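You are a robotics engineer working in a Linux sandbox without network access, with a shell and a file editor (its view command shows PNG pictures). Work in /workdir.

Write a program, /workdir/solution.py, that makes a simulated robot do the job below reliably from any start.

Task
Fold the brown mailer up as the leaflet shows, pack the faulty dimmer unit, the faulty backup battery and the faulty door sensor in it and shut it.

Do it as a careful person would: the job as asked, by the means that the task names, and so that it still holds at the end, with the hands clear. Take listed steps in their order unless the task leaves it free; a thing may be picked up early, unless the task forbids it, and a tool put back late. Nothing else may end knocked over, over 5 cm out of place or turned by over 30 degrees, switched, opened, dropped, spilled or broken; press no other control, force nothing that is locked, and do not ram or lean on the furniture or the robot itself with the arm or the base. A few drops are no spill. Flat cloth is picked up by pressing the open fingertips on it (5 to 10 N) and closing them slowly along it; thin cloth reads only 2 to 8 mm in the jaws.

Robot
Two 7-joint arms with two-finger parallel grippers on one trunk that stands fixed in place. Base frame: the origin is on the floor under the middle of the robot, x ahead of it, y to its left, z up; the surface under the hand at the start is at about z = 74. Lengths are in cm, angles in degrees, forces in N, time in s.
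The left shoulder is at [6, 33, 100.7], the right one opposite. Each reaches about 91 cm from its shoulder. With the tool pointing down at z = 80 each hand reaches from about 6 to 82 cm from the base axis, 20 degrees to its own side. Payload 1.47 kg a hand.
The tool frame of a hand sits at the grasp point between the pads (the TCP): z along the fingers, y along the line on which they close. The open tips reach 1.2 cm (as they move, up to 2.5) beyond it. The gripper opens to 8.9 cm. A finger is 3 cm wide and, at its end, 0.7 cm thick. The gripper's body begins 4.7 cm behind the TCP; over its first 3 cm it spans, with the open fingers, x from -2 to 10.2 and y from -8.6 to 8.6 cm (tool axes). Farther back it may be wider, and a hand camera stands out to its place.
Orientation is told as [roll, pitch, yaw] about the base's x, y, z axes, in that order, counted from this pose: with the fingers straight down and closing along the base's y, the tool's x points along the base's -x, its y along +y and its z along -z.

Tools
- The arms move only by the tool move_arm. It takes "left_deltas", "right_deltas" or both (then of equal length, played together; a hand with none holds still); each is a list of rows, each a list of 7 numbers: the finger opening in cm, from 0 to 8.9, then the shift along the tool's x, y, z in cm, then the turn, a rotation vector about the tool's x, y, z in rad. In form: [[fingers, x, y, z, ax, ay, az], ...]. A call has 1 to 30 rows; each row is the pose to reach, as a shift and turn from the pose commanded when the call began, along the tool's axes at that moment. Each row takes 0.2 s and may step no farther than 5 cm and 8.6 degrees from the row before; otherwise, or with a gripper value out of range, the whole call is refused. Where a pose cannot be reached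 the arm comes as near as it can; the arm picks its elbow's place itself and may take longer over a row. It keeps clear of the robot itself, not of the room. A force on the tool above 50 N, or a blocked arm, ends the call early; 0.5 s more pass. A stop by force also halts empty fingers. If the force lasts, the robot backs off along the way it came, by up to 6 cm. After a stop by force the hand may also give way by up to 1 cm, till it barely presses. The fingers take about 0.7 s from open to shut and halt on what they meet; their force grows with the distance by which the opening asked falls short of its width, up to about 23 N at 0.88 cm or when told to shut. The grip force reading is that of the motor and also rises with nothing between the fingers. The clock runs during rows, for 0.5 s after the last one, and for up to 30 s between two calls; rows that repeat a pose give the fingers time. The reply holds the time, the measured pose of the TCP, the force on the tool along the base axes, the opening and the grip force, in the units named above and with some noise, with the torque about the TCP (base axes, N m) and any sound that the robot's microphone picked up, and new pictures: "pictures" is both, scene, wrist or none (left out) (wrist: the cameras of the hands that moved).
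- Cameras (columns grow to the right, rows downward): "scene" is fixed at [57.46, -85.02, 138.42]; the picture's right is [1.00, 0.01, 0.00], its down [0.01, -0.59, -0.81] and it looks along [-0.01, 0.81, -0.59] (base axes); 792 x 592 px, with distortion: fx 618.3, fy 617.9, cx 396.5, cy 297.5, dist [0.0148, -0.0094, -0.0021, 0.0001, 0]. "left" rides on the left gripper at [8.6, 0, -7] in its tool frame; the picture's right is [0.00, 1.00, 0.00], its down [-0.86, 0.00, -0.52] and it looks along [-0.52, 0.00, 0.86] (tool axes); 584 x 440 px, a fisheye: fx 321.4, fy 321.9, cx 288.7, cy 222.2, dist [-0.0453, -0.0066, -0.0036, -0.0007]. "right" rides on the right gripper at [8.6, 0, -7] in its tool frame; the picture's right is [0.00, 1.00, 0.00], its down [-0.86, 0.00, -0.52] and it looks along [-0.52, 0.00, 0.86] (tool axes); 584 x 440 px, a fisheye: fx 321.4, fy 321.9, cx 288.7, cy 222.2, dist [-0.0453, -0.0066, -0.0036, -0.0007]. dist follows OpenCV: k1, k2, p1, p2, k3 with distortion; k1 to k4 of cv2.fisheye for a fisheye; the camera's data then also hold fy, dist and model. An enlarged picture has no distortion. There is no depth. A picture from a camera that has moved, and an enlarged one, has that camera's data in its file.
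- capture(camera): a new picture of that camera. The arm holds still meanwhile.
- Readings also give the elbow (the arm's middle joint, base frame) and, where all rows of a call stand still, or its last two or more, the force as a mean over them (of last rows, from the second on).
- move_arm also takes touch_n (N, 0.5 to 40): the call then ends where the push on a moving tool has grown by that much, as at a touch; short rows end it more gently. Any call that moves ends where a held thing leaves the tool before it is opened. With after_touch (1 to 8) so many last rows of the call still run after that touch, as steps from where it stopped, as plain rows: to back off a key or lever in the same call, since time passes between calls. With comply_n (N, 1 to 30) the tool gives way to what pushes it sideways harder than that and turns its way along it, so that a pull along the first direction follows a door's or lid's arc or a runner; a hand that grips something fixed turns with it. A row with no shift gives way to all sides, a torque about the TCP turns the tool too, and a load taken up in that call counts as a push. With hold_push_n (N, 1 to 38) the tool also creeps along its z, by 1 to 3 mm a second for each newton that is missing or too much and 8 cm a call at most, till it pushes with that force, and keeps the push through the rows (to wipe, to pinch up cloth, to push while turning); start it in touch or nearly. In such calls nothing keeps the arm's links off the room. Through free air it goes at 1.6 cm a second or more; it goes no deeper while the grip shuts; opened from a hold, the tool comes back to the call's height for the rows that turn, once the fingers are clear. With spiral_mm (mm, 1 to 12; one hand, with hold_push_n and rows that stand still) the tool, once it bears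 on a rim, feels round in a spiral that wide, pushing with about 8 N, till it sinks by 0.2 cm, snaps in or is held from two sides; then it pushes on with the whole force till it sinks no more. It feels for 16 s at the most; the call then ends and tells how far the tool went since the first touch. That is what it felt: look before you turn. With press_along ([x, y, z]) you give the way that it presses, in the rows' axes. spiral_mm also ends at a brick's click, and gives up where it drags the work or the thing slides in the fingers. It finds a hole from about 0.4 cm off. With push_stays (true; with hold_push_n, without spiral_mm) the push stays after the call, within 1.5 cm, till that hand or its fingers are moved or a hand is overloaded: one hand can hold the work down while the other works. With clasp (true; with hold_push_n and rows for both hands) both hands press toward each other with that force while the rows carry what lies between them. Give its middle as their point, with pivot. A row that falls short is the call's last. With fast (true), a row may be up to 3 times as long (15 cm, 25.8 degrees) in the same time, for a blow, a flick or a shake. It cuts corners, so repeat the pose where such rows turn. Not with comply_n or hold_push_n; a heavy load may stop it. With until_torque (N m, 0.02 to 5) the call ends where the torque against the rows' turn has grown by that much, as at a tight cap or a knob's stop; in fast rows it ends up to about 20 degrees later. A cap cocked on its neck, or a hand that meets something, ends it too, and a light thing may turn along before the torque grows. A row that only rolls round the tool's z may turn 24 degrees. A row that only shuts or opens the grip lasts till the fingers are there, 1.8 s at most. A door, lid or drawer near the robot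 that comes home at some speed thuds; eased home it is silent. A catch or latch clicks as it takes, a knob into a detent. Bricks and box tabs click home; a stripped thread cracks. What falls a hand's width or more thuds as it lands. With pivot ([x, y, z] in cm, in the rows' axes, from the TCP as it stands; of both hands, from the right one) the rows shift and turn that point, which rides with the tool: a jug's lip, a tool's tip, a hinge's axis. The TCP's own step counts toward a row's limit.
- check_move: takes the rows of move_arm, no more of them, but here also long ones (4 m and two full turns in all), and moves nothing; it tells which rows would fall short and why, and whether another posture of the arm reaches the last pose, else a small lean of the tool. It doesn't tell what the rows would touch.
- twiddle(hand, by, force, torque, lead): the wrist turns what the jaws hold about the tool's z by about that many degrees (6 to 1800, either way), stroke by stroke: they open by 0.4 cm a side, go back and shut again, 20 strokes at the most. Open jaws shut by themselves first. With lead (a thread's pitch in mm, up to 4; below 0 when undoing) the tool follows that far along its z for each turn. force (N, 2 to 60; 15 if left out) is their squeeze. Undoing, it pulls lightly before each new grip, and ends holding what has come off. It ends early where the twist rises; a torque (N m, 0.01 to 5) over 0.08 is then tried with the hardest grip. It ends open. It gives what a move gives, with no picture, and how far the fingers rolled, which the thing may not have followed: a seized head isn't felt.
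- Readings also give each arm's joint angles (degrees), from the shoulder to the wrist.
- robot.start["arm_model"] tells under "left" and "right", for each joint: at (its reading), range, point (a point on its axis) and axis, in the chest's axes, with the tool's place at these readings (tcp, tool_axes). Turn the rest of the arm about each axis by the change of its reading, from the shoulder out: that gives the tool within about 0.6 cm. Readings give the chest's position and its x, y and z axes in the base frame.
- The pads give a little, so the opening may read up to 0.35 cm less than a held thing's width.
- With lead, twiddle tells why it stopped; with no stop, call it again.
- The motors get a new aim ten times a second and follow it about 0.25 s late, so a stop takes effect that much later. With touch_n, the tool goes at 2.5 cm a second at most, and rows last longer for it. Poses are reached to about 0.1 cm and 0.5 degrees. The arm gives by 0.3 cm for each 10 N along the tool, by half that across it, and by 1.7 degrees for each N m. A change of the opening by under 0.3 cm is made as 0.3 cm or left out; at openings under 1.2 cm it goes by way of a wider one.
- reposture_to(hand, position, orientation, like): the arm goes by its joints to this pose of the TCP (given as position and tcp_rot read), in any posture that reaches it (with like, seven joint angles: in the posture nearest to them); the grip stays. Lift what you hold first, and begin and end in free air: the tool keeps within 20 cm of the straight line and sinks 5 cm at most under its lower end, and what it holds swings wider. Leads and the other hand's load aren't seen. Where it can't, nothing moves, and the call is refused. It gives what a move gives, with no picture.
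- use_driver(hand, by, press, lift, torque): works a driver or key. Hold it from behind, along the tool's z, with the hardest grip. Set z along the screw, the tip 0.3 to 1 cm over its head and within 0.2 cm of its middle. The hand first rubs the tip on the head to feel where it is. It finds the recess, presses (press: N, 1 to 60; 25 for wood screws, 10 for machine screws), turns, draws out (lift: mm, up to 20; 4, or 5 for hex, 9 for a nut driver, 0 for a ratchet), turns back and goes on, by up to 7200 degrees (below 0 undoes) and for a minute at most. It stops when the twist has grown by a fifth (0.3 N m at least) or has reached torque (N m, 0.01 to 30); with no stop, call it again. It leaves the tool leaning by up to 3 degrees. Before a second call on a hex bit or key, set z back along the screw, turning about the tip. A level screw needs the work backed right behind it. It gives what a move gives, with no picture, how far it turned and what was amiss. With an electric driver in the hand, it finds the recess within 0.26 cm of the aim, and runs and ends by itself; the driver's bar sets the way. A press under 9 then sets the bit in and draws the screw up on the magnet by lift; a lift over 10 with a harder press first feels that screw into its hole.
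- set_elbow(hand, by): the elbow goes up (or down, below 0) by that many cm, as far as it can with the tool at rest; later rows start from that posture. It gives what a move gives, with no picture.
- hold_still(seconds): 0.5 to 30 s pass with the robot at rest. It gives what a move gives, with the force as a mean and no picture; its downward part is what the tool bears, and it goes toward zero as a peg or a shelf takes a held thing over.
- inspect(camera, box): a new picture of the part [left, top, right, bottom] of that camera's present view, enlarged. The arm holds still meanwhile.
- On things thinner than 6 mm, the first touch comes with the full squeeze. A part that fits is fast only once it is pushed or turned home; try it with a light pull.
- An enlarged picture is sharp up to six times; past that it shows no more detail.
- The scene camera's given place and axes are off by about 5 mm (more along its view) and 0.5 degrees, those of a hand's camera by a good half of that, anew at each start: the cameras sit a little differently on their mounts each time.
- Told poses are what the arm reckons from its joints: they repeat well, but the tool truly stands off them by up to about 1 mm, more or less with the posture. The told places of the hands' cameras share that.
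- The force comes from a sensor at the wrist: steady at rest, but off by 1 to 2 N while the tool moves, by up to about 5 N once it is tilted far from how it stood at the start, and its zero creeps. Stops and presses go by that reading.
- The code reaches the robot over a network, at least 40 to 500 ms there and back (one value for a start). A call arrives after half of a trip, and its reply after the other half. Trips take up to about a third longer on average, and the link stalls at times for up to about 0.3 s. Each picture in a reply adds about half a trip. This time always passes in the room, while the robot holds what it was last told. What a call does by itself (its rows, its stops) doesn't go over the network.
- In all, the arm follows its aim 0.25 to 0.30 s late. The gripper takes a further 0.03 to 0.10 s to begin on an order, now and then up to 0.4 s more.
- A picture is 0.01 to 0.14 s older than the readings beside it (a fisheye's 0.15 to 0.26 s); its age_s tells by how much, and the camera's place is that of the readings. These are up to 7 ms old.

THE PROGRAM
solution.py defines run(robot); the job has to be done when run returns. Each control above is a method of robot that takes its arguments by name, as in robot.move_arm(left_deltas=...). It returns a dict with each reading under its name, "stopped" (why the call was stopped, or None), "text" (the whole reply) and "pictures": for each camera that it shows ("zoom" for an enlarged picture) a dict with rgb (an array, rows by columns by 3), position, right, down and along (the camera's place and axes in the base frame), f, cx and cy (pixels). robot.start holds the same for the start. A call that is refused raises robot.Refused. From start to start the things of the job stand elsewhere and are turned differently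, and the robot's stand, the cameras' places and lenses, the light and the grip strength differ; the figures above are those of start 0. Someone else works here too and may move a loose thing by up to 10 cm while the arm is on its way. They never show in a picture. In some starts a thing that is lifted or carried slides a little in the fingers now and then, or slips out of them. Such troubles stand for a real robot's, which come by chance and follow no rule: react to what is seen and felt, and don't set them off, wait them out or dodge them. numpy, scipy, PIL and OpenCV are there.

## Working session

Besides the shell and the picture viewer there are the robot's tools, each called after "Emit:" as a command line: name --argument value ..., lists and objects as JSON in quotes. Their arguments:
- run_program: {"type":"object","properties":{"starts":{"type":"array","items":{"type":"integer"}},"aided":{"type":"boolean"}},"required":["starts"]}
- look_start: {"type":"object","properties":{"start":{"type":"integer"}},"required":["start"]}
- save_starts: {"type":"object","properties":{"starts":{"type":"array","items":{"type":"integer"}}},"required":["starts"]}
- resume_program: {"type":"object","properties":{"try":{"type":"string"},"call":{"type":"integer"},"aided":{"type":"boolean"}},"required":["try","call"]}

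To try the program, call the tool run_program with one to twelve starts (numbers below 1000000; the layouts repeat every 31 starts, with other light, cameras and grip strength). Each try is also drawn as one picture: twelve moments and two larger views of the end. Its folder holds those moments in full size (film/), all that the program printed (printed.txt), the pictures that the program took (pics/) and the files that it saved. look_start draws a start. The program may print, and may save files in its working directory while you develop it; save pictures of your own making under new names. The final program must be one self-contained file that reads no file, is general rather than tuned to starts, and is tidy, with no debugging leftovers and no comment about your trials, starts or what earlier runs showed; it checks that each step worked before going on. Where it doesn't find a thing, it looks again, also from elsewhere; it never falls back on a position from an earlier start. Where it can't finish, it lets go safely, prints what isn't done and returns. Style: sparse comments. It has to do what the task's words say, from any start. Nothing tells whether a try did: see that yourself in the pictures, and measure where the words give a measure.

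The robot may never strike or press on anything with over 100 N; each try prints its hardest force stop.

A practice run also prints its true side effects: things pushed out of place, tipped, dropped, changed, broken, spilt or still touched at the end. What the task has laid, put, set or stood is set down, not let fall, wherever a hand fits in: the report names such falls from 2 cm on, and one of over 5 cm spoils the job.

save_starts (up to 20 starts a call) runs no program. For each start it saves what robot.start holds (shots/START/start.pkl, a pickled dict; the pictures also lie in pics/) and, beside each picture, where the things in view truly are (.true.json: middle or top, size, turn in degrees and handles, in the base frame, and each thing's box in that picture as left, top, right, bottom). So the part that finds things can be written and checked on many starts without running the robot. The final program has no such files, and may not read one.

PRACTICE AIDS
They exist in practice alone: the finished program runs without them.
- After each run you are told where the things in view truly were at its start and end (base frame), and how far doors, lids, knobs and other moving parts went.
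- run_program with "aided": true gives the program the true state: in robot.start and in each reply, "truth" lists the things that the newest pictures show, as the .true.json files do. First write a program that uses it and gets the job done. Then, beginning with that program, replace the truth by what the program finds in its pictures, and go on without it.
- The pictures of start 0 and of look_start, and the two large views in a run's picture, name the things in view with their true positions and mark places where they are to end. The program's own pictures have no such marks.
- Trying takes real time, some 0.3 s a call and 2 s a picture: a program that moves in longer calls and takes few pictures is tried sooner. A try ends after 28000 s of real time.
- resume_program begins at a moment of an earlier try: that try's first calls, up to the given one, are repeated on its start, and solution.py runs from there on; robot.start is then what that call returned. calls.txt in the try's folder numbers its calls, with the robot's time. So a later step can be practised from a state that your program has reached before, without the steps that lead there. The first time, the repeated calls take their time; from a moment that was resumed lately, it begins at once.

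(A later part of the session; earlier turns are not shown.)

Emit:
run_program --starts '[9004,1023,10028]'

```text
start 9004: the program ran to its end; ended at 781 s after 462 calls; force stops 0; side effects: none; picture: runs/055_start9004/film.png
truly, at the start (base frame, cm): brown mailer middle [63.5, 7.1, 74.1], turned 108.0 degrees; faulty dimmer unit middle [54.1, 54.7, 74.9], turned 46.0 degrees; brown mailer inside top [63.1, 7.0, 74.3], turned 108.0 degrees; faulty backup battery middle [84.1, 43.9, 74.8], turned 71.0 degrees; faulty door sensor middle [50.9, -21.2, 74.8], turned -146.0 degrees; brown mailer left lid wing middle [49.7, -8.3, 74.1], turned to 0.0 degrees (shut 90.0, open 0.0); brown mailer tuck flap middle [38.3, -1.0, 74.1], turned to -0.0 degrees (shut 90.0, open 0.0); brown mailer lid middle [46.4, 1.6, 74.1], turned to -0.0 degrees (shut 90.0, open 0.0); brown mailer left back ear middle [58.4, -6.0, 74.1], turned to 0.0 degrees (shut 90.0, open 0.0); brown mailer back wall middle [54.9, 4.3, 74.1], turned to -0.0 degrees (shut 90.0, open 0.0); brown mailer right inner wall middle [57.2, 26.6, 74.1], turned to 0.0 degrees (shut 90.0, open 0.0); brown mailer right lid wing middle [43.3, 11.5, 74.1], turned to 0.0 degrees (shut 90.0, open 0.0); brown mailer right wall top middle [58.5, 22.8, 74.1], turned to 0.0 degrees (shut 90.0, open 0.0); brown mailer left outer wall middle [67.4, -4.8, 74.1], turned to -0.0 degrees (shut 90.0, open 0.0); brown mailer left wall top middle [68.6, -8.6, 74.1], turned to 0.0 degrees (shut 90.0, open 0.0); brown mailer right back ear middle [51.7, 14.8, 74.1], turned to 0.0 degrees (shut 90.0, open 0.0)
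truly, at the end (base frame, cm): brown mailer middle [54.1, -0.2, 74.1], turned -91.0 degrees; faulty dimmer unit middle [49.2, 43.0, 74.9], turned 90.0 degrees; faulty backup battery middle [52.7, 13.1, 74.8], turned -24.0 degrees; faulty door sensor middle [49.2, -43.2, 74.8], turned -90.0 degrees; brown mailer left wall top middle [54.2, 8.4, 81.5], turned to 80.5 degrees (shut 90.0, open 0.0); brown mailer right outer wall middle [54.0, -9.0, 77.8], turned to 89.7 degrees (shut 90.0, open 0.0); brown mailer left outer wall middle [54.2, 8.7, 77.8], turned to 89.7 degrees (shut 90.0, open 0.0); brown mailer right inner wall middle [54.0, -8.3, 78.0], turned to 98.2 degrees (shut 90.0, open 0.0); brown mailer right front ear middle [51.0, -8.6, 77.7], turned to 89.5 degrees (shut 90.0, open 0.0); brown mailer tuck flap middle [59.7, -0.2, 95.2], turned to 0.0 degrees (shut 90.0, open 0.0); brown mailer front wall middle [48.6, -0.1, 77.8], turned to 89.4 degrees (shut 90.0, open 0.0)
truly, parts that move: brown mailer left lid wing turns from 90 (shut) to 0 (open) degrees: 0 at the start, 0 to 0.2 on the way, 0.2 at the end; brown mailer tuck flap turns from 90 (shut) to 0 (open) degrees: -0 at the start, -0 to 0.1 on the way, 0 at the end; brown mailer lid turns from 90 (shut) to 0 (open) degrees: -0 at the start, -0 to 4.5 on the way, 0.6 at the end; brown mailer left back ear turns from 90 (shut) to 0 (open) degrees: 0 at the start, -75.8 to 153.6 on the way, 89.5 at the end; brown mailer back wall turns from 90 (shut) to 0 (open) degrees: -0 at the start, -0.9 to 161.8 on the way, 89.1 at the end; brown mailer right inner wall turns from 90 (shut) to 0 (open) degrees: 0 at the start, -0.2 to 106.7 on the way, 98.2 at the end; brown mailer right lid wing turns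 from 90 (shut) to 0 (open) degrees: 0 at the start, 0 to 11.7 on the way, 0.2 at the end; brown mailer right wall top turns from 90 (shut) to 0 (open) degrees: 0 at the start, -0.2 to 98.1 on the way, 81.2 at the end
An item has slipped out of the fingers.
Setback at pack battery: its check failed.
Stopped: the battery could not be gripped. Not done: pack battery, pack sensor, pack dimmer, tuck right, wing right, wing left, shut right

start 1023: the program ran to its end; ended at 1039 s after 494 calls; force stops 0; side effects: none; picture: runs/055_start1023/film.png
truly, at the start (base frame, cm): brown mailer middle [59.4, -13.0, 74.1], turned -7.0 degrees; faulty dimmer unit middle [48.8, 17.3, 74.9], turned 123.0 degrees; brown mailer inside top [59.5, -12.6, 74.3], turned -7.0 degrees; faulty backup battery middle [74.1, 37.5, 74.8], turned 1.0 degrees; faulty door sensor middle [52.5, -38.4, 74.8], turned -176.0 degrees; brown mailer left lid wing middle [51.3, 6.1, 74.1], turned to 0.0 degrees (shut 90.0, open 0.0); brown mailer left front ear middle [47.5, -20.5, 74.1], turned to -0.0 degrees (shut 90.0, open 0.0); brown mailer left wall top middle [43.1, -10.9, 74.1], turned to -0.0 degrees (shut 90.0, open 0.0); brown mailer left inner wall middle [39.2, -10.4, 74.1], turned to -0.0 degrees (shut 90.0, open 0.0); brown mailer left outer wall middle [47.0, -11.4, 74.1], turned to -0.0 degrees (shut 90.0, open 0.0); brown mailer left back ear middle [49.7, -2.8, 74.1], turned to 0.0 degrees (shut 90.0, open 0.0); brown mailer tuck flap middle [62.7, 13.3, 74.1], turned to -0.0 degrees (shut 90.0, open 0.0); brown mailer lid middle [61.7, 4.8, 74.1], turned to -0.0 degrees (shut 90.0, open 0.0); brown mailer front wall middle [58.3, -21.9, 74.1],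 turned to 0.0 degrees (shut 90.0, open 0.0); brown mailer back wall middle [60.6, -4.0, 74.1], turned to -0.0 degrees (shut 90.0, open 0.0); brown mailer right front ear middle [69.1, -23.2, 74.1], turned to -0.0 degrees (shut 90.0, open 0.0)
truly, at the end (base frame, cm): brown mailer left wall top middle [53.0, -5.4, 81.5], turned to 82.1 degrees (shut 90.0, open 0.0); brown mailer right wall top middle [53.0, -22.5, 81.5], turned to 82.0 degrees (shut 90.0, open 0.0); brown mailer left outer wall middle [53.0, -5.1, 77.8], turned to 89.7 degrees (shut 90.0, open 0.0); brown mailer right outer wall middle [53.0, -22.8, 77.8], turned to 89.7 degrees (shut 90.0, open 0.0); brown mailer left inner wall middle [53.0, -5.8, 78.0], turned to 97.3 degrees (shut 90.0, open 0.0); brown mailer right inner wall middle [53.0, -22.1, 78.0], turned to 97.4 degrees (shut 90.0, open 0.0); brown mailer lid middle [53.1, -13.9, 81.2], turned to 91.5 degrees (shut 90.0, open 0.0); brown mailer front wall middle [47.6, -13.9, 77.8], turned to 89.3 degrees (shut 90.0, open 0.0); brown mailer tuck flap middle [47.9, -13.9, 77.7], turned to 88.2 degrees (shut 90.0, open 0.0)
truly, parts that move: brown mailer left lid wing turns from 90 (shut) to 0 (open) degrees: 0 at the start, 0 to 161.8 on the way, 93.8 at the end; brown mailer left front ear turns from 90 (shut) to 0 (open) degrees: -0 at the start, -0 to 158 on the way, 89.5 at the end; brown mailer left wall top turns from 90 (shut) to 0 (open) degrees: -0 at the start, -1 to 98.2 on the way, 82.1 at the end; brown mailer left inner wall turns from 90 (shut) to 0 (open) degrees: -0 at the start, -0 to 109.8 on the way, 97.3 at the end; brown mailer left outer wall turns from 90 (shut) to 0 (open) degrees: -0 at the start, -0.3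 to 90.3 on the way, 89.7 at the end; brown mailer left back ear turns from 90 (shut) to 0 (open) degrees: 0 at the start, -76 to 151.2 on the way, 89.5 at the end; brown mailer tuck flap turns from 90 (shut) to 0 (open) degrees: -0 at the start, -0.4 to 119.9 on the way, 88.2 at the end; brown mailer lid turns from 90 (shut) to 0 (open) degrees: -0 at the start, -0.6 to 91.5 on the way, 91.5 at the end
An item has slipped out of the fingers.
Setback at pack dimmer: its check failed.

start 10028: the program ran to its end; ended at 843 s after 466 calls; force stops 0; side effects: none; picture: runs/055_start10028/film.png
truly, at the start (base frame, cm): brown mailer middle [57.9, -3.9, 74.1], turned -164.0 degrees; faulty dimmer unit middle [67.5, 26.5, 74.9], turned -167.0 degrees; brown mailer inside top [58.0, -4.3, 74.3], turned -164.0 degrees; faulty backup battery middle [49.5, 23.2, 74.8], turned -178.0 degrees; faulty door sensor middle [52.8, -39.6, 74.8], turned -103.0 degrees; brown mailer right lid wing middle [52.9, -24.0, 74.1], turned to 0.0 degrees (shut 90.0, open 0.0); brown mailer right back ear middle [49.9, -15.5, 74.1], turned to 0.0 degrees (shut 90.0, open 0.0); brown mailer lid middle [62.9, -21.2, 74.1], turned to -0.0 degrees (shut 90.0, open 0.0); brown mailer right wall top middle [42.1, -8.6, 74.1], turned to -0.0 degrees (shut 90.0, open 0.0); brown mailer right inner wall middle [38.3, -9.7, 74.1], turned to -0.0 degrees (shut 90.0, open 0.0); brown mailer right outer wall middle [45.9, -7.4, 74.1], turned to -0.0 degrees (shut 90.0, open 0.0); brown mailer back wall middle [60.4, -12.6, 74.1], turned to -0.0 degrees (shut 90.0, open 0.0); brown mailer tuck flap middle [65.3, -29.3, 74.1], turned to -0.0 degrees (shut 90.0, open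 0.0); brown mailer front wall middle [55.4, 4.7, 74.1], turned to 0.0 degrees (shut 90.0, open 0.0); brown mailer right front ear middle [45.0, 1.6, 74.1], turned to -0.0 degrees (shut 90.0, open 0.0); brown mailer left front ear middle [65.9, 7.7, 74.1], turned to -0.0 degrees (shut 90.0, open 0.0)
truly, at the end (base frame, cm): brown mailer right wall top middle [53.2, -22.4, 81.5], turned to 81.3 degrees (shut 90.0, open 0.0); brown mailer left wall top middle [53.1, -5.4, 81.5], turned to 81.5 degrees (shut 90.0, open 0.0); brown mailer right outer wall middle [53.2, -22.8, 77.8], turned to 89.7 degrees (shut 90.0, open 0.0); brown mailer left outer wall middle [53.1, -5.1, 77.8], turned to 89.7 degrees (shut 90.0, open 0.0); brown mailer right inner wall middle [53.2, -22.0, 78.0], turned to 98.0 degrees (shut 90.0, open 0.0); brown mailer left inner wall middle [53.1, -5.8, 78.0], turned to 97.9 degrees (shut 90.0, open 0.0); brown mailer lid middle [53.2, -13.9, 81.2], turned to 91.5 degrees (shut 90.0, open 0.0); brown mailer front wall middle [47.7, -13.9, 77.8], turned to 89.3 degrees (shut 90.0, open 0.0)
truly, parts that move: brown mailer right lid wing turns from 90 (shut) to 0 (open) degrees: 0 at the start, 0 to 164.4 on the way, 95.9 at the end; brown mailer right back ear turns from 90 (shut) to 0 (open) degrees: 0 at the start, -73.9 to 153.8 on the way, 89.5 at the end; brown mailer lid turns from 90 (shut) to 0 (open) degrees: -0 at the start, -0.5 to 91.5 on the way, 91.5 at the end; brown mailer right wall top turns from 90 (shut) to 0 (open) degrees: -0 at the start, -0 to 98.4 on the way, 81.3 at the end; brown mailer right inner wall turns from 90 (shut) to 0 (open) degrees: -0 at the start, -0 to 110.6 on the way, 98 at the end; brown mailer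 right outer wall turns from 90 (shut) to 0 (open) degrees: -0 at the start, -0.3 to 90.3 on the way, 89.7 at the end; brown mailer back wall turns from 90 (shut) to 0 (open) degrees: -0 at the start, -0.9 to 161.3 on the way, 91 at the end; brown mailer tuck flap turns from 90 (shut) to 0 (open) degrees: -0 at the start, -0 to 114.6 on the way, 88.2 at the end
```

View /workdir/runs/055_start9004/film.png

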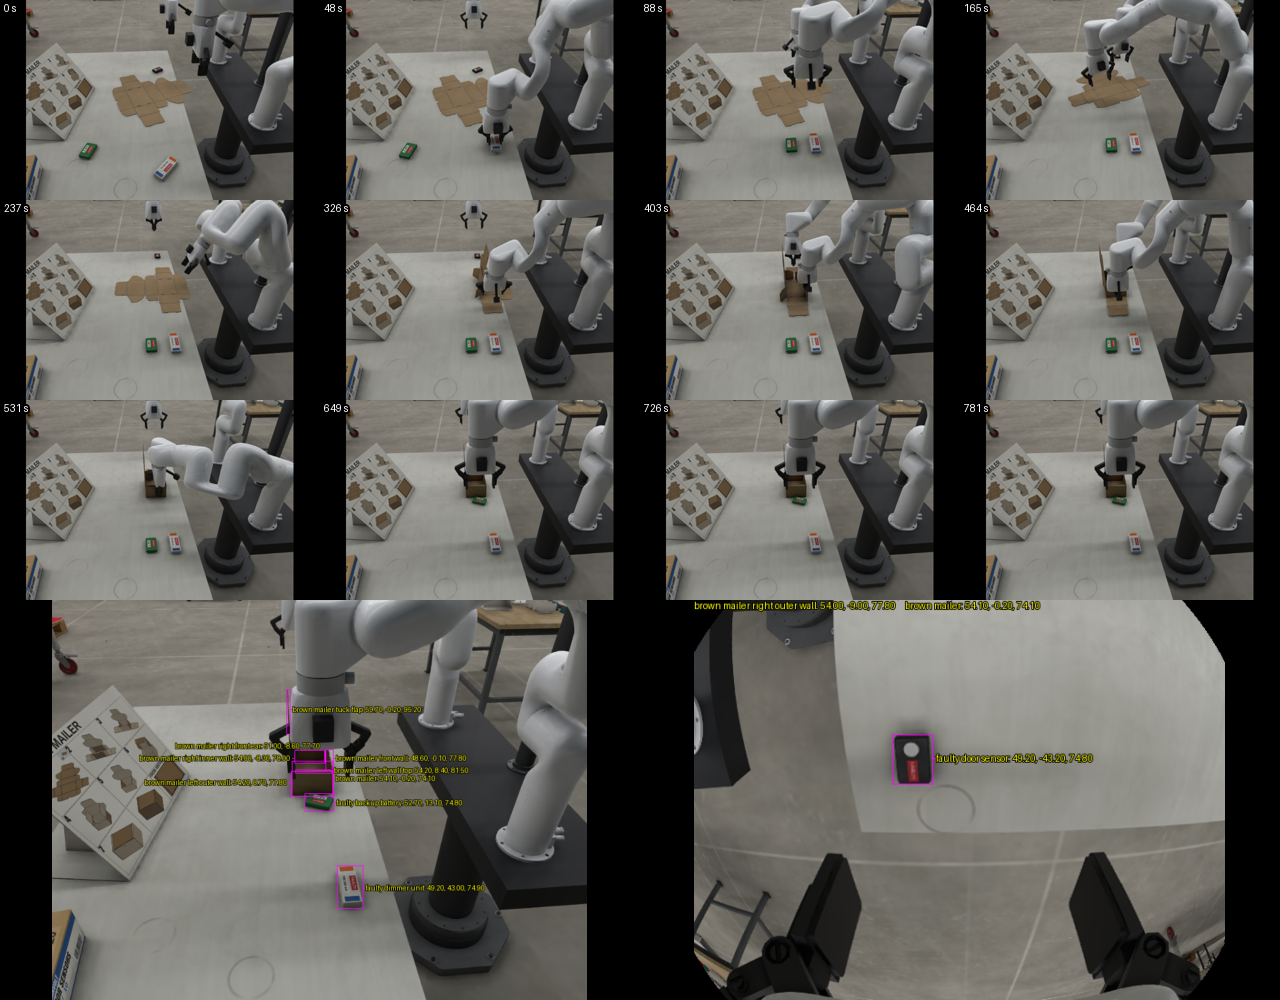

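```bash
cd /workdir; ls runs/055_start9004 runs/055_start9004/pics | tail -60 | tr '\n' ' '; sed -n 325,470p runs/055_start9004/calls.txt | cut -c1-200
```

```text
396_right.json 396_right.png 398_scene.json 398_scene.png 403_left.json 403_left.png 409_left.json 409_left.png 410_right.json 410_right.png 412_scene.json 412_scene.png 417_left.json 417_left.png 423_left.json 423_left.png 424_right.json 424_right.png 426_scene.json 426_scene.png 431_left.json 431_left.png 437_left.json 437_left.png 438_right.json 438_right.png 440_scene.json 440_scene.png 445_left.json 445_left.png 451_left.json 451_left.png 452_right.json 452_right.png 454_scene.json 454_scene.png 459_left.json 459_left.png 465_left.json 465_left.png 466_right.json 466_right.png 468_scene.json 468_scene.png 473_left.json 473_left.png 479_left.json 479_left.png 480_right.json 480_right.png 482_scene.json 482_scene.png 487_left.json 487_left.png 493_left.json 493_left.png 494_right.json 494_right.png 496_scene.json 496_scene.png 325 594.1 s hold_still
326 594.3 s capture
327 595.6 s move_arm
328 597.5 s move_arm
329 599.5 s move_arm
330 603.6 s move_arm
331 604.8 s hold_still
332 604.9 s capture
333 605.2 s capture
334 605.5 s capture
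335 607.4 s move_arm
336 609.5 s move_arm
337 610.8 s move_arm
338 612.0 s hold_still
339 612.1 s capture
340 614.0 s move_arm
341 616.9 s move_arm
342 622.5 s reposture_to
343 623.6 s hold_still
344 623.9 s capture
345 624.1 s capture
346 624.5 s capture
347 626.1 s hold_still
348 626.3 s capture
349 626.5 s capture
350 626.9 s capture
351 628.5 s move_arm
352 631.3 s reposture_to
353 633.8 s move_arm
354 635.0 s hold_still
355 635.2 s capture
356 637.8 s move_arm
357 640.1 s reposture_to
358 644.3 s reposture_to
359 645.5 s move_arm
360 646.7 s hold_still
361 646.9 s capture
362 647.2 s capture
363 648.5 s hold_still
364 648.7 s capture
365 650.7 s move_arm
366 653.0 s reposture_to
367 655.5 s move_arm
368 656.7 s hold_still
369 656.9 s capture
370 660.1 s move_arm
371 662.4 s reposture_to
372 663.6 s move_arm
373 664.9 s move_arm
374 666.1 s hold_still
375 666.4 s capture
376 666.6 s capture
377 667.9 s hold_still
378 668.1 s capture
379 670.2 s move_arm
380 672.5 s reposture_to
381 674.8 s move_arm
382 676.0 s hold_still
383 676.2 s capture
384 679.4 s move_arm
385 682.4 s reposture_to
386 683.5 s move_arm
387 684.7 s move_arm
388 685.9 s hold_still
389 686.0 s capture
390 686.3 s capture
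391 687.6 s hold_still
392 687.8 s capture
393 689.7 s move_arm
394 692.0 s reposture_to
395 694.3 s move_arm
396 695.5 s hold_still
397 695.7 s capture
398 698.3 s move_arm
399 700.5 s reposture_to
400 701.7 s move_arm
401 702.9 s move_arm
402 704.0 s hold_still
403 704.2 s capture
404 704.5 s capture
405 705.8 s hold_still
406 706.0 s capture
407 708.0 s move_arm
408 710.3 s reposture_to
409 712.6 s move_arm
410 713.9 s hold_still
411 714.0 s capture
412 717.3 s move_arm
413 720.4 s reposture_to
414 721.5 s move_arm
415 722.8 s move_arm
416 723.9 s hold_still
417 724.1 s capture
418 724.4 s capture
419 725.7 s hold_still
420 725.9 s capture
421 727.5 s move_arm
422 729.8 s reposture_to
423 732.1 s move_arm
424 733.3 s hold_still
425 733.5 s capture
426 736.0 s move_arm
427 738.3 s reposture_to
428 739.5 s move_arm
429 740.5 s move_arm
430 741.7 s hold_still
431 741.9 s capture
432 742.2 s capture
433 743.5 s hold_still
434 743.7 s capture
435 745.7 s move_arm
436 747.9 s reposture_to
437 750.3 s move_arm
438 751.5 s hold_still
439 751.7 s capture
440 754.9 s move_arm
441 758.0 s reposture_to
442 759.1 s move_arm
443 760.2 s move_arm
444 761.5 s hold_still
445 761.6 s capture
446 761.9 s capture
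447 763.2 s hold_still
448 763.4 s capture
449 765.0 s move_arm
450 767.3 s reposture_to
451 769.6 s move_arm
452 770.8 s hold_still
453 771.0 s capture
454 773.6 s move_arm
455 775.9 s reposture_to
456 777.0 s move_arm
457 778.2 s move_arm
458 779.4 s hold_still
459 779.5 s capture
460 779.8 s capture
461 781.1 s hold_still
462 781.3 s capture
```

```bash
cd /workdir; ls runs/055_start9004/pics | grep png | tail -62 | head -34 | tr '\n' ' '; ls runs/055_start9004; cat dev/r.sh; cat dev/b.sh; cat dev/mont.py; ls dev
```

```text
261_right.png 273_scene.png 274_left.png 275_right.png 288_scene.png 289_left.png 290_right.png 293_scene.png 294_left.png 295_right.png 306_scene.png 307_left.png 308_right.png 328_scene.png 329_left.png 330_right.png 353_scene.png 354_left.png 355_right.png 360_left.png 366_scene.png 367_left.png 368_right.png 373_left.png 378_scene.png 379_left.png 380_right.png 382_scene.png 383_left.png 384_right.png 389_left.png 395_left.png 396_right.png 398_scene.png calls.txt
film
film.png
pics
printed.txt
solution.py
#!/bin/bash
# dev/r.sh RUN CALL <<statements : build a solution.py that goes on from that call (A, F are set)
cd /workdir; python3 - "$1" "$2" "$(cat)" <<'P'
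import sys,pickle,os,glob,textwrap,base64
d=glob.glob(f'runs/{sys.argv[1]}*')[0]; n=int(sys.argv[2])
if os.path.exists(d+'/states.pkl') and n in pickle.load(open(d+'/states.pkl','rb')):
    st=pickle.load(open(d+'/states.pkl','rb'))[n]
else:
    k=[k for k in pickle.load(open(d+'/kept.pkl','rb')) if k['call']<=n][-1]; T=k['truth']
    st=pickle.dumps(dict(box=dict(k['guess'],x=T['x'],y=T['y'],yaw=T['yaw']),loose=k['loose'],mounts=k['mounts'],cmd=k['cmd'],items={i:T[i] for i in ('battery','sensor','dimmer') if i in T},edge=[40,0],clicks=0))
open('dev/x1.py','w').write(f'''

def run(robot):
    import base64
    robot = Spy(robot); robot.n = {n}
    A = Cell(robot)
    st = pickle.loads(base64.b64decode({base64.b64encode(st)!r}))
    A.cmd = {{h: Pose(*p) for h, p in st.pop('cmd').items()}}
    A.__dict__.update(st); robot.cell = A; A.rest = A.cmd.get(A.holder)
    F = Frame(A.box['x'], A.box['y'], A.box['yaw'])
    try:
'''+textwrap.indent(sys.argv[3],' '*8)+'''
    except Failed as trouble:
        print('Not done:', trouble)
        note('FAILED', trouble); truth(A, 'failed', full=True)
''')
P
dev/b.sh x1.py
#!/bin/bash
cd /workdir; dev/build.sh lib.py see.py dbg.py cell.py s0.py f1.py f2.py ${1:-main.py}; python3 -m pyflakes solution.py 2>/dev/null || python3 -c "import ast;ast.parse(open('solution.py').read())"
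import sys,glob
from PIL import Image, ImageDraw
def mont(fs,out,cols=2,w=792):
    ims=[Image.open(f).convert('RGB') for f in fs]
    h=int(w*0.75); rows=(len(ims)+cols-1)//cols
    W=Image.new('RGB',(cols*w,rows*h))
    for i,(f,im) in enumerate(zip(fs,ims)):
        im=im.resize((w,int(im.height*w/im.width)),Image.LANCZOS); ImageDraw.Draw(im).text((4,4),f.split('/')[-1],fill=(255,255,0))
        W.paste(im,((i%cols)*w,(i//cols)*h))
    W.save(out)
if __name__=='__main__':
    cols=int(sys.argv[1]); w=int(sys.argv[2]); mont(sys.argv[3:],'/workdir/v/m.png',cols,w)
b.sh
build.sh
cam.py
cell.py
chk.py
crop.py
dbg.py
dry.sh
ed.py
f1.py
f2.py
final.sh
g.sh
geo.py
lastlook.py
lg.sh
lgs.sh
lib.py
m0.py
main.py
mock.py
model.py
mont.py
old
orth.py
r.sh
s0.py
see.py
t.sh
tools.py
v049
v050
v051
v052
v053
v054
v055
x1.py
```

```bash
cd /workdir; d=runs/055_start9004/pics; python3 dev/mont.py 3 500 $d/360_left.png $d/367_left.png $d/373_left.png $d/378_scene.png $d/389_left.png $d/403_left.png; cat dev/dbg.py; cat dev/main.py; cat dev/mock.py | head -80
```

```text
import os, json, pickle, time
JOINTS = bool(os.environ.get("J"))
LOG = open('log.txt', 'w')
FULL = open('full.txt', 'w')
STATES = {}
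TRUTH, COUNT, KEPT = {}, {}, []


def to_rpy(R):
    return Rot.from_matrix(R @ DOWN).as_euler('xyz', degrees=True)


def note(*a):
    print(*[f'{x:.2f}' if isinstance(x, float) else x for x in a], file=LOG); LOG.flush()


def show(A, tag='', hands=HANDS):
    r = A.last
    s = f"{tag} t={r['time_s']:.0f}"
    for h in ([hands] if isinstance(hands, str) else hands):
        m = A.measured(h)
        e = m.p - A.cmd[h].p
        ea = np.degrees(Rot.from_matrix(m.R @ A.cmd[h].R.T).magnitude())
        s += f" | {h[0].upper()}" + (f" e{np.linalg.norm(e):.1f} {ea:.0f}d" if np.linalg.norm(e) > 0.25 or ea > 1.2 else '')
        s += (' F' + ','.join(f'{a:.0f}' for a in r[h + '_force']) if np.abs(r[h + '_force']).max() > 2.5 else '') + f" w{r[h+'_width']:.2f}"
        if JOINTS:
            s += ' q' + ','.join(f'{a:.0f}' for a in r[h + '_joint angles'])
    if r['stopped']:
        s += ' STOP ' + (str(r['stopped'])[10:20] if 'as much as was asked' in r['stopped'] else str(r['stopped'])[:150])
    note(f'[{getattr(A.robot, "n", 0)}]', s)


PART = {'front wall': 'front', 'back wall': 'back', 'lid': 'lid', 'tuck flap': 'tuck'}
for _h in HANDS:
    PART.update({f'{_h} {a}': f'{_h} {b}' for a, b in (('front ear', 'front ear'), ('back ear', 'back ear'), ('lid wing', 'wing'), ('outer wall', 'outer'), ('wall top', 'top'), ('inner wall', 'inner'))})
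short = lambda k: ''.join(w[0] for w in k.split()).capitalize() if ' ' in k else k


def absorb(r):
    for t in r.get('truth') or []:
        n = t['name']
        if n == 'brown mailer':
            TRUTH.update(x=t['centre'][0], y=t['centre'][1], yaw=t['yaw'], tilt=t['tilt'], zz=t['centre'][2])
        elif 'now' in t and n[13:] in PART:
            TRUTH[PART[n[13:]]] = t['now']
        elif 'centre' in t:
            for name in ('battery', 'sensor', 'dimmer'):
                if name in n:
                    TRUTH[name] = dict(x=t['centre'][0], y=t['centre'][1], z=t['centre'][2], yaw=t['yaw'], tilt=t.get('tilt'))


def keep(A):
    KEPT.append(dict(count=dict(COUNT), guess=dict(A.box), loose=dict(A.loose), mounts=dict(A.mounts), truth=dict(TRUTH), call=A.robot.n, cmd={h: (A.cmd[h].p, A.cmd[h].R, A.cmd[h].w) for h in HANDS}))
    pickle.dump(KEPT, open('kept.pkl', 'wb'))


def versus(A, tag, state, *more):
    T = TRUTH.get(tag, {}) if tag in SIZE else TRUTH
    s = f"   {tag}[{A.robot.n}] {state['x']:.1f},{state['y']:.1f},{wrap(state['yaw']):.0f}"
    if 'x' in T:
        s += f" err {state['x'] - T['x']:.1f},{state['y'] - T['y']:.1f},{wrap(state['yaw'] - T['yaw']):.1f}" + (f" tilt{T['tilt']}" if T.get('tilt') else '')
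    if tag not in SIZE:
        for k in PART.values():
            if k in A.loose and abs(state.get(k, 0) - T.get(k, state.get(k, 0) + 9 * (not TRUTH))) > 2.5 or k in ('back', 'lid') and state.get(k, 0) > 10 or k not in A.loose and abs(state.get(k, 0) - T.get(k, state.get(k, 0))) > 4:
                s += f" {short(k)}={state.get(k, 0):.0f}" + (f"/{T[k]:.0f}" if k in T else '')
    note(s, *more)


SEEN = {}


def truth(A, tag='', cam='scene', full=False):
    if not A.robot.start.get('truth'):
        return
    A.robot.capture(camera=cam)
    now = {k: TRUTH[k] for k in PART.values() if k in TRUTH}
    ch = {k: v for k, v in now.items() if (abs(v) > 1.4 if full else abs(v - SEEN.get(k, 0)) > 1.9)}
    SEEN.update(ch)
    note('   T', tag, f"{TRUTH['x']},{TRUTH['y']},{TRUTH['yaw']:.0f}" + (f" tilt {TRUTH['tilt']}" if TRUTH['tilt'] else ''), ' '.join(f'{short(k)}={v:.0f}' for k, v in ch.items()))


def zoom_at(A, X, r=12):
    p = A.robot.start['pictures'].get('scene') or A.robot.capture(camera='scene')['pictures'].get('scene')
    d = np.array(X) - p['position']
    z = d @ p['along']
    u, v = p['cx'] + p['f'] * (d @ p['right']) / z, p['cy'] + p['f'] * (d @ p['down']) / z
    k = p['f'] * r / z
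    return A.robot.inspect(camera='scene', box=[int(max(0, u - k * 1.33)), int(max(0, v - k)), int(min(792, u + k * 1.33)), int(min(592, v + k))])


class Spy:
    def __init__(self, robot):
        self.robot, self.start, self.Refused, self.n = robot, robot.start, robot.Refused, 0
        self.cell = None
        absorb(robot.start)

    def __getattr__(self, k):
        def call(**kw):
            try:
                r = getattr(self.robot, k)(**kw)
            except self.Refused as e:
                note('     # REFUSED', self.n, k, str(e)[:200])
                raise
            self.n += 1
            absorb(r)
            if k not in ('capture', 'inspect'):
                f = lambda v, d=0: ','.join(f'{a:.{d}f}' for a in v)
                who = ''.join(h[0] for h in HANDS if h + '_deltas' in kw or kw.get('hand') == h)
                print(self.n, f"{r['time_s']:.0f}s", k[:4], who, *[f"| {f(r[h + '_position'], 1)} r{f(r[h + '_tcp_rot'])} F{f(r[h + '_force'])} w{r[h + '_width']:.2f} q{f(r[h + '_joint angles'])}" for h in HANDS], file=FULL, flush=True)
            A = self.cell
            if A is not None:
                STATES[self.n - 1] = pickle.dumps(dict(box=A.box, loose=A.loose, mounts=A.mounts, items=A.items, edge=A.edge, clicks=A.clicks, holder=A.holder, level=A.level, middle=A.middle, cmd={h: (A.cmd[h].p, A.cmd[h].R, A.cmd[h].w) for h in HANDS}))
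                pickle.dump(STATES, open('states.pkl', 'wb'))
            for c in r.get('pictures') or {}:
                COUNT[c] = COUNT.get(c, 0) + 1
            if k not in ('capture', 'inspect'):
                for l in r['text'].split('\n'):
                    if l and not l.startswith(('left_', 'right_', 'time_s', 'chest', 'left joints', 'right joints', 'picture', 'stops so far')) and 'as much as was asked' not in l:
                        note('     #', self.n, k, l[:130])
            return r
        return call


RESCUE = True


def rescue(A, state):
    if RESCUE and 'x' in TRUTH:
        if np.hypot(state['x'] - TRUTH['x'], state['y'] - TRUTH['y']) > 0.5 or abs(wrap(state['yaw'] - TRUTH['yaw'])) > 2.5:
            note('   BAD POSE')
            state = dict(state, x=TRUTH['x'], y=TRUTH['y'], yaw=TRUTH['yaw'])
    return state


STEPS = [(raise_back,), (overfold_back,), (raise_front,), (ears, 'right'), (ears, 'left'), (nudge_back, 'left'),
         (side_wall, 'left'), (side_wall, 'right'), (pack, 'battery'), (pack, 'sensor'), (pack, 'dimmer'),
         (tuck, 'right'), (wing, 'right'), (wing, 'left'), (shut, 'right')]


def retire(A):
    for h in HANDS:
        try:
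            A.settle(h)
            withdraw(A, h)
        except (Failed, A.robot.Refused) as trouble:
            print(f'The {h} hand could not be taken clear: {trouble}')


def run(robot):
    robot = Spy(robot) #dev
    A, left = Cell(robot), list(STEPS)
    robot.cell = A #dev
    try:
        A.survey()
        while left:
            insist(A, *left[0])
            note('DONE', left[0][0].__name__, *left[0][1:], robot.n, A.last['time_s']) #dev
            del left[0]
    except (Failed, robot.Refused) as trouble:
        note('FAILED', trouble); truth(A, 'failed', full=True) #dev
        retire(A)
        print(f'Stopped: {trouble}. Not done:', ', '.join(describe(*step) for step in left))
# runs solution.py against an ideal fake robot, to catch Python errors; usage: mock.py START [failure rate]
import sys, os, pickle, json, glob, random, numpy as np
from scipy.spatial.transform import Rotation as Rot
os.makedirs('/tmp/mock', exist_ok=True); os.chdir('/tmp/mock')
S = {}; exec(compile(open('/workdir/solution.py').read(), 'solution.py', 'exec'), S)
n = int(sys.argv[1]); rate = float(sys.argv[2]) if len(sys.argv) > 2 else 0; random.seed(n)
T = {}
for f in glob.glob(f'/workdir/shots/{n}/pics/*.true.json'):
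    j = json.load(open(f)); j = j if isinstance(j, list) else j.get('things', j.get('truth'))
    T.update({t['name']: t for t in j})
class Fake:
    class Refused(Exception): pass
    def __init__(s):
        s.start = pickle.load(open(f'/workdir/shots/{n}/start.pkl', 'rb')); s.r = dict(s.start); s.start.pop('truth', None); s.r.pop('truth', None); s.t = 0; s.calls = 0; s.pics = 0; s.trace = []
        s.P = {h: (np.array(s.r[h + '_position']), S['rpy'](*s.r[h + '_tcp_rot']), 8.9) for h in S['HANDS']}
    def reply(s, stop=None, pictures={}):
        s.calls += 1
        for h, (p, R, w) in s.P.items():
            s.r.update({h + '_position': p.tolist(), h + '_tcp_rot': Rot.from_matrix(R @ S['DOWN']).as_euler('xyz', degrees=True).tolist(), h + '_width': w or s.held(h), h + '_force': [0, 0, 30]})
        return dict(s.r, stopped=stop, text='click click', pictures=pictures, time_s=s.t)
    def held(s, h):
        f = sys._getframe()
        while f:
            if f.f_code.co_name in ('take', 'pack'): return f.f_locals['width']
            if f.f_code.co_name == 'side_wall': return 0.95
            f = f.f_back
        return 0.0
    def move_arm(s, left_deltas=None, right_deltas=None, **o):
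        stop = None
        for h, rows in (('left', left_deltas), ('right', right_deltas)):
            if rows is None: continue
            assert 1 <= len(rows) <= 30; prev = np.zeros(7); p, R, _ = s.P[h]
            for row in np.array(rows):
                assert np.isfinite(row).all() and np.linalg.norm(row[1:4] - prev[1:4]) <= 5 and (Rot.from_rotvec(row[4:]) * Rot.from_rotvec(prev[4:]).inv()).magnitude() < np.radians(8.6), row
                prev = row; s.trace.append((s.calls, h, p + R @ row[1:4], R @ Rot.from_rotvec(row[4:]).as_matrix(), row[0], sys._getframe(3).f_code.co_name))
            s.P[h] = (p + R @ prev[1:4], R @ Rot.from_rotvec(prev[4:]).as_matrix(), prev[0]); k = len(rows)
        s.t += 0.2 * k + 0.7
        if random.random() < rate: stop = f'stopped in row {k} ' + random.choice(['the held thing left the tool', 'force passed its limit'])
        return s.reply(stop)
    def reposture_to(s, hand, position, orientation, like):
        s.P[hand] = (np.array(position), S['rpy'](*orientation), s.P[hand][2]); s.t += 3; return s.reply()
    def hold_still(s, seconds): s.t += seconds; return s.reply()
    def capture(s, camera): s.pics += 1; return s.reply(pictures={camera: s.start['pictures'][camera]})
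C = S['Cell']
def survey(A):
    b = T['brown mailer']; A.box = dict(x=b['centre'][0], y=b['centre'][1], yaw=b['yaw']); A.edge = [{7: 50, 12: 45, 13: 45, 18: 45}.get(n, 40), 0]
    for i, k in enumerate(S['SIZE']): A.items[k] = dict(x=A.edge[0] + 9 + 10 * (i == 2), y=43 * (-1) ** i, z=0, yaw=90)
def look(A): A.seen = A.views(); return A.frame
C.survey, C.look, C.shows, C.find = survey, look, lambda A, a: random.random() < rate * 3, lambda A, name, *a, **k: A.items[name]
S['grips'] = lambda *a: random.random() > rate * 5
slide = S['slide_blank']
def slid(A, F, c, way): slide(A, F, c, way); A.box['x'] += 0.35 * (len(way) == 1)
S['slide_blank'] = slid
R = Fake(); S['run'](R); print('calls', R.calls, 'pictures', R.pics, 'time', round(R.t))
far = {}
for c, h, p, Q, w, fn in R.trace:
    d = np.linalg.norm(p - Q[:, 2] * 24.6 - [6, -33 * S['SIDE'][h], 100.7]); a = far.setdefault(fn, [99, 0]); a[:] = min(a[0], d), max(a[1], d)
print(' '.join(f'{k}:{a:.0f}-{b:.1f}' for k, (a, b) in far.items() if a < 36 or b > 68))
```

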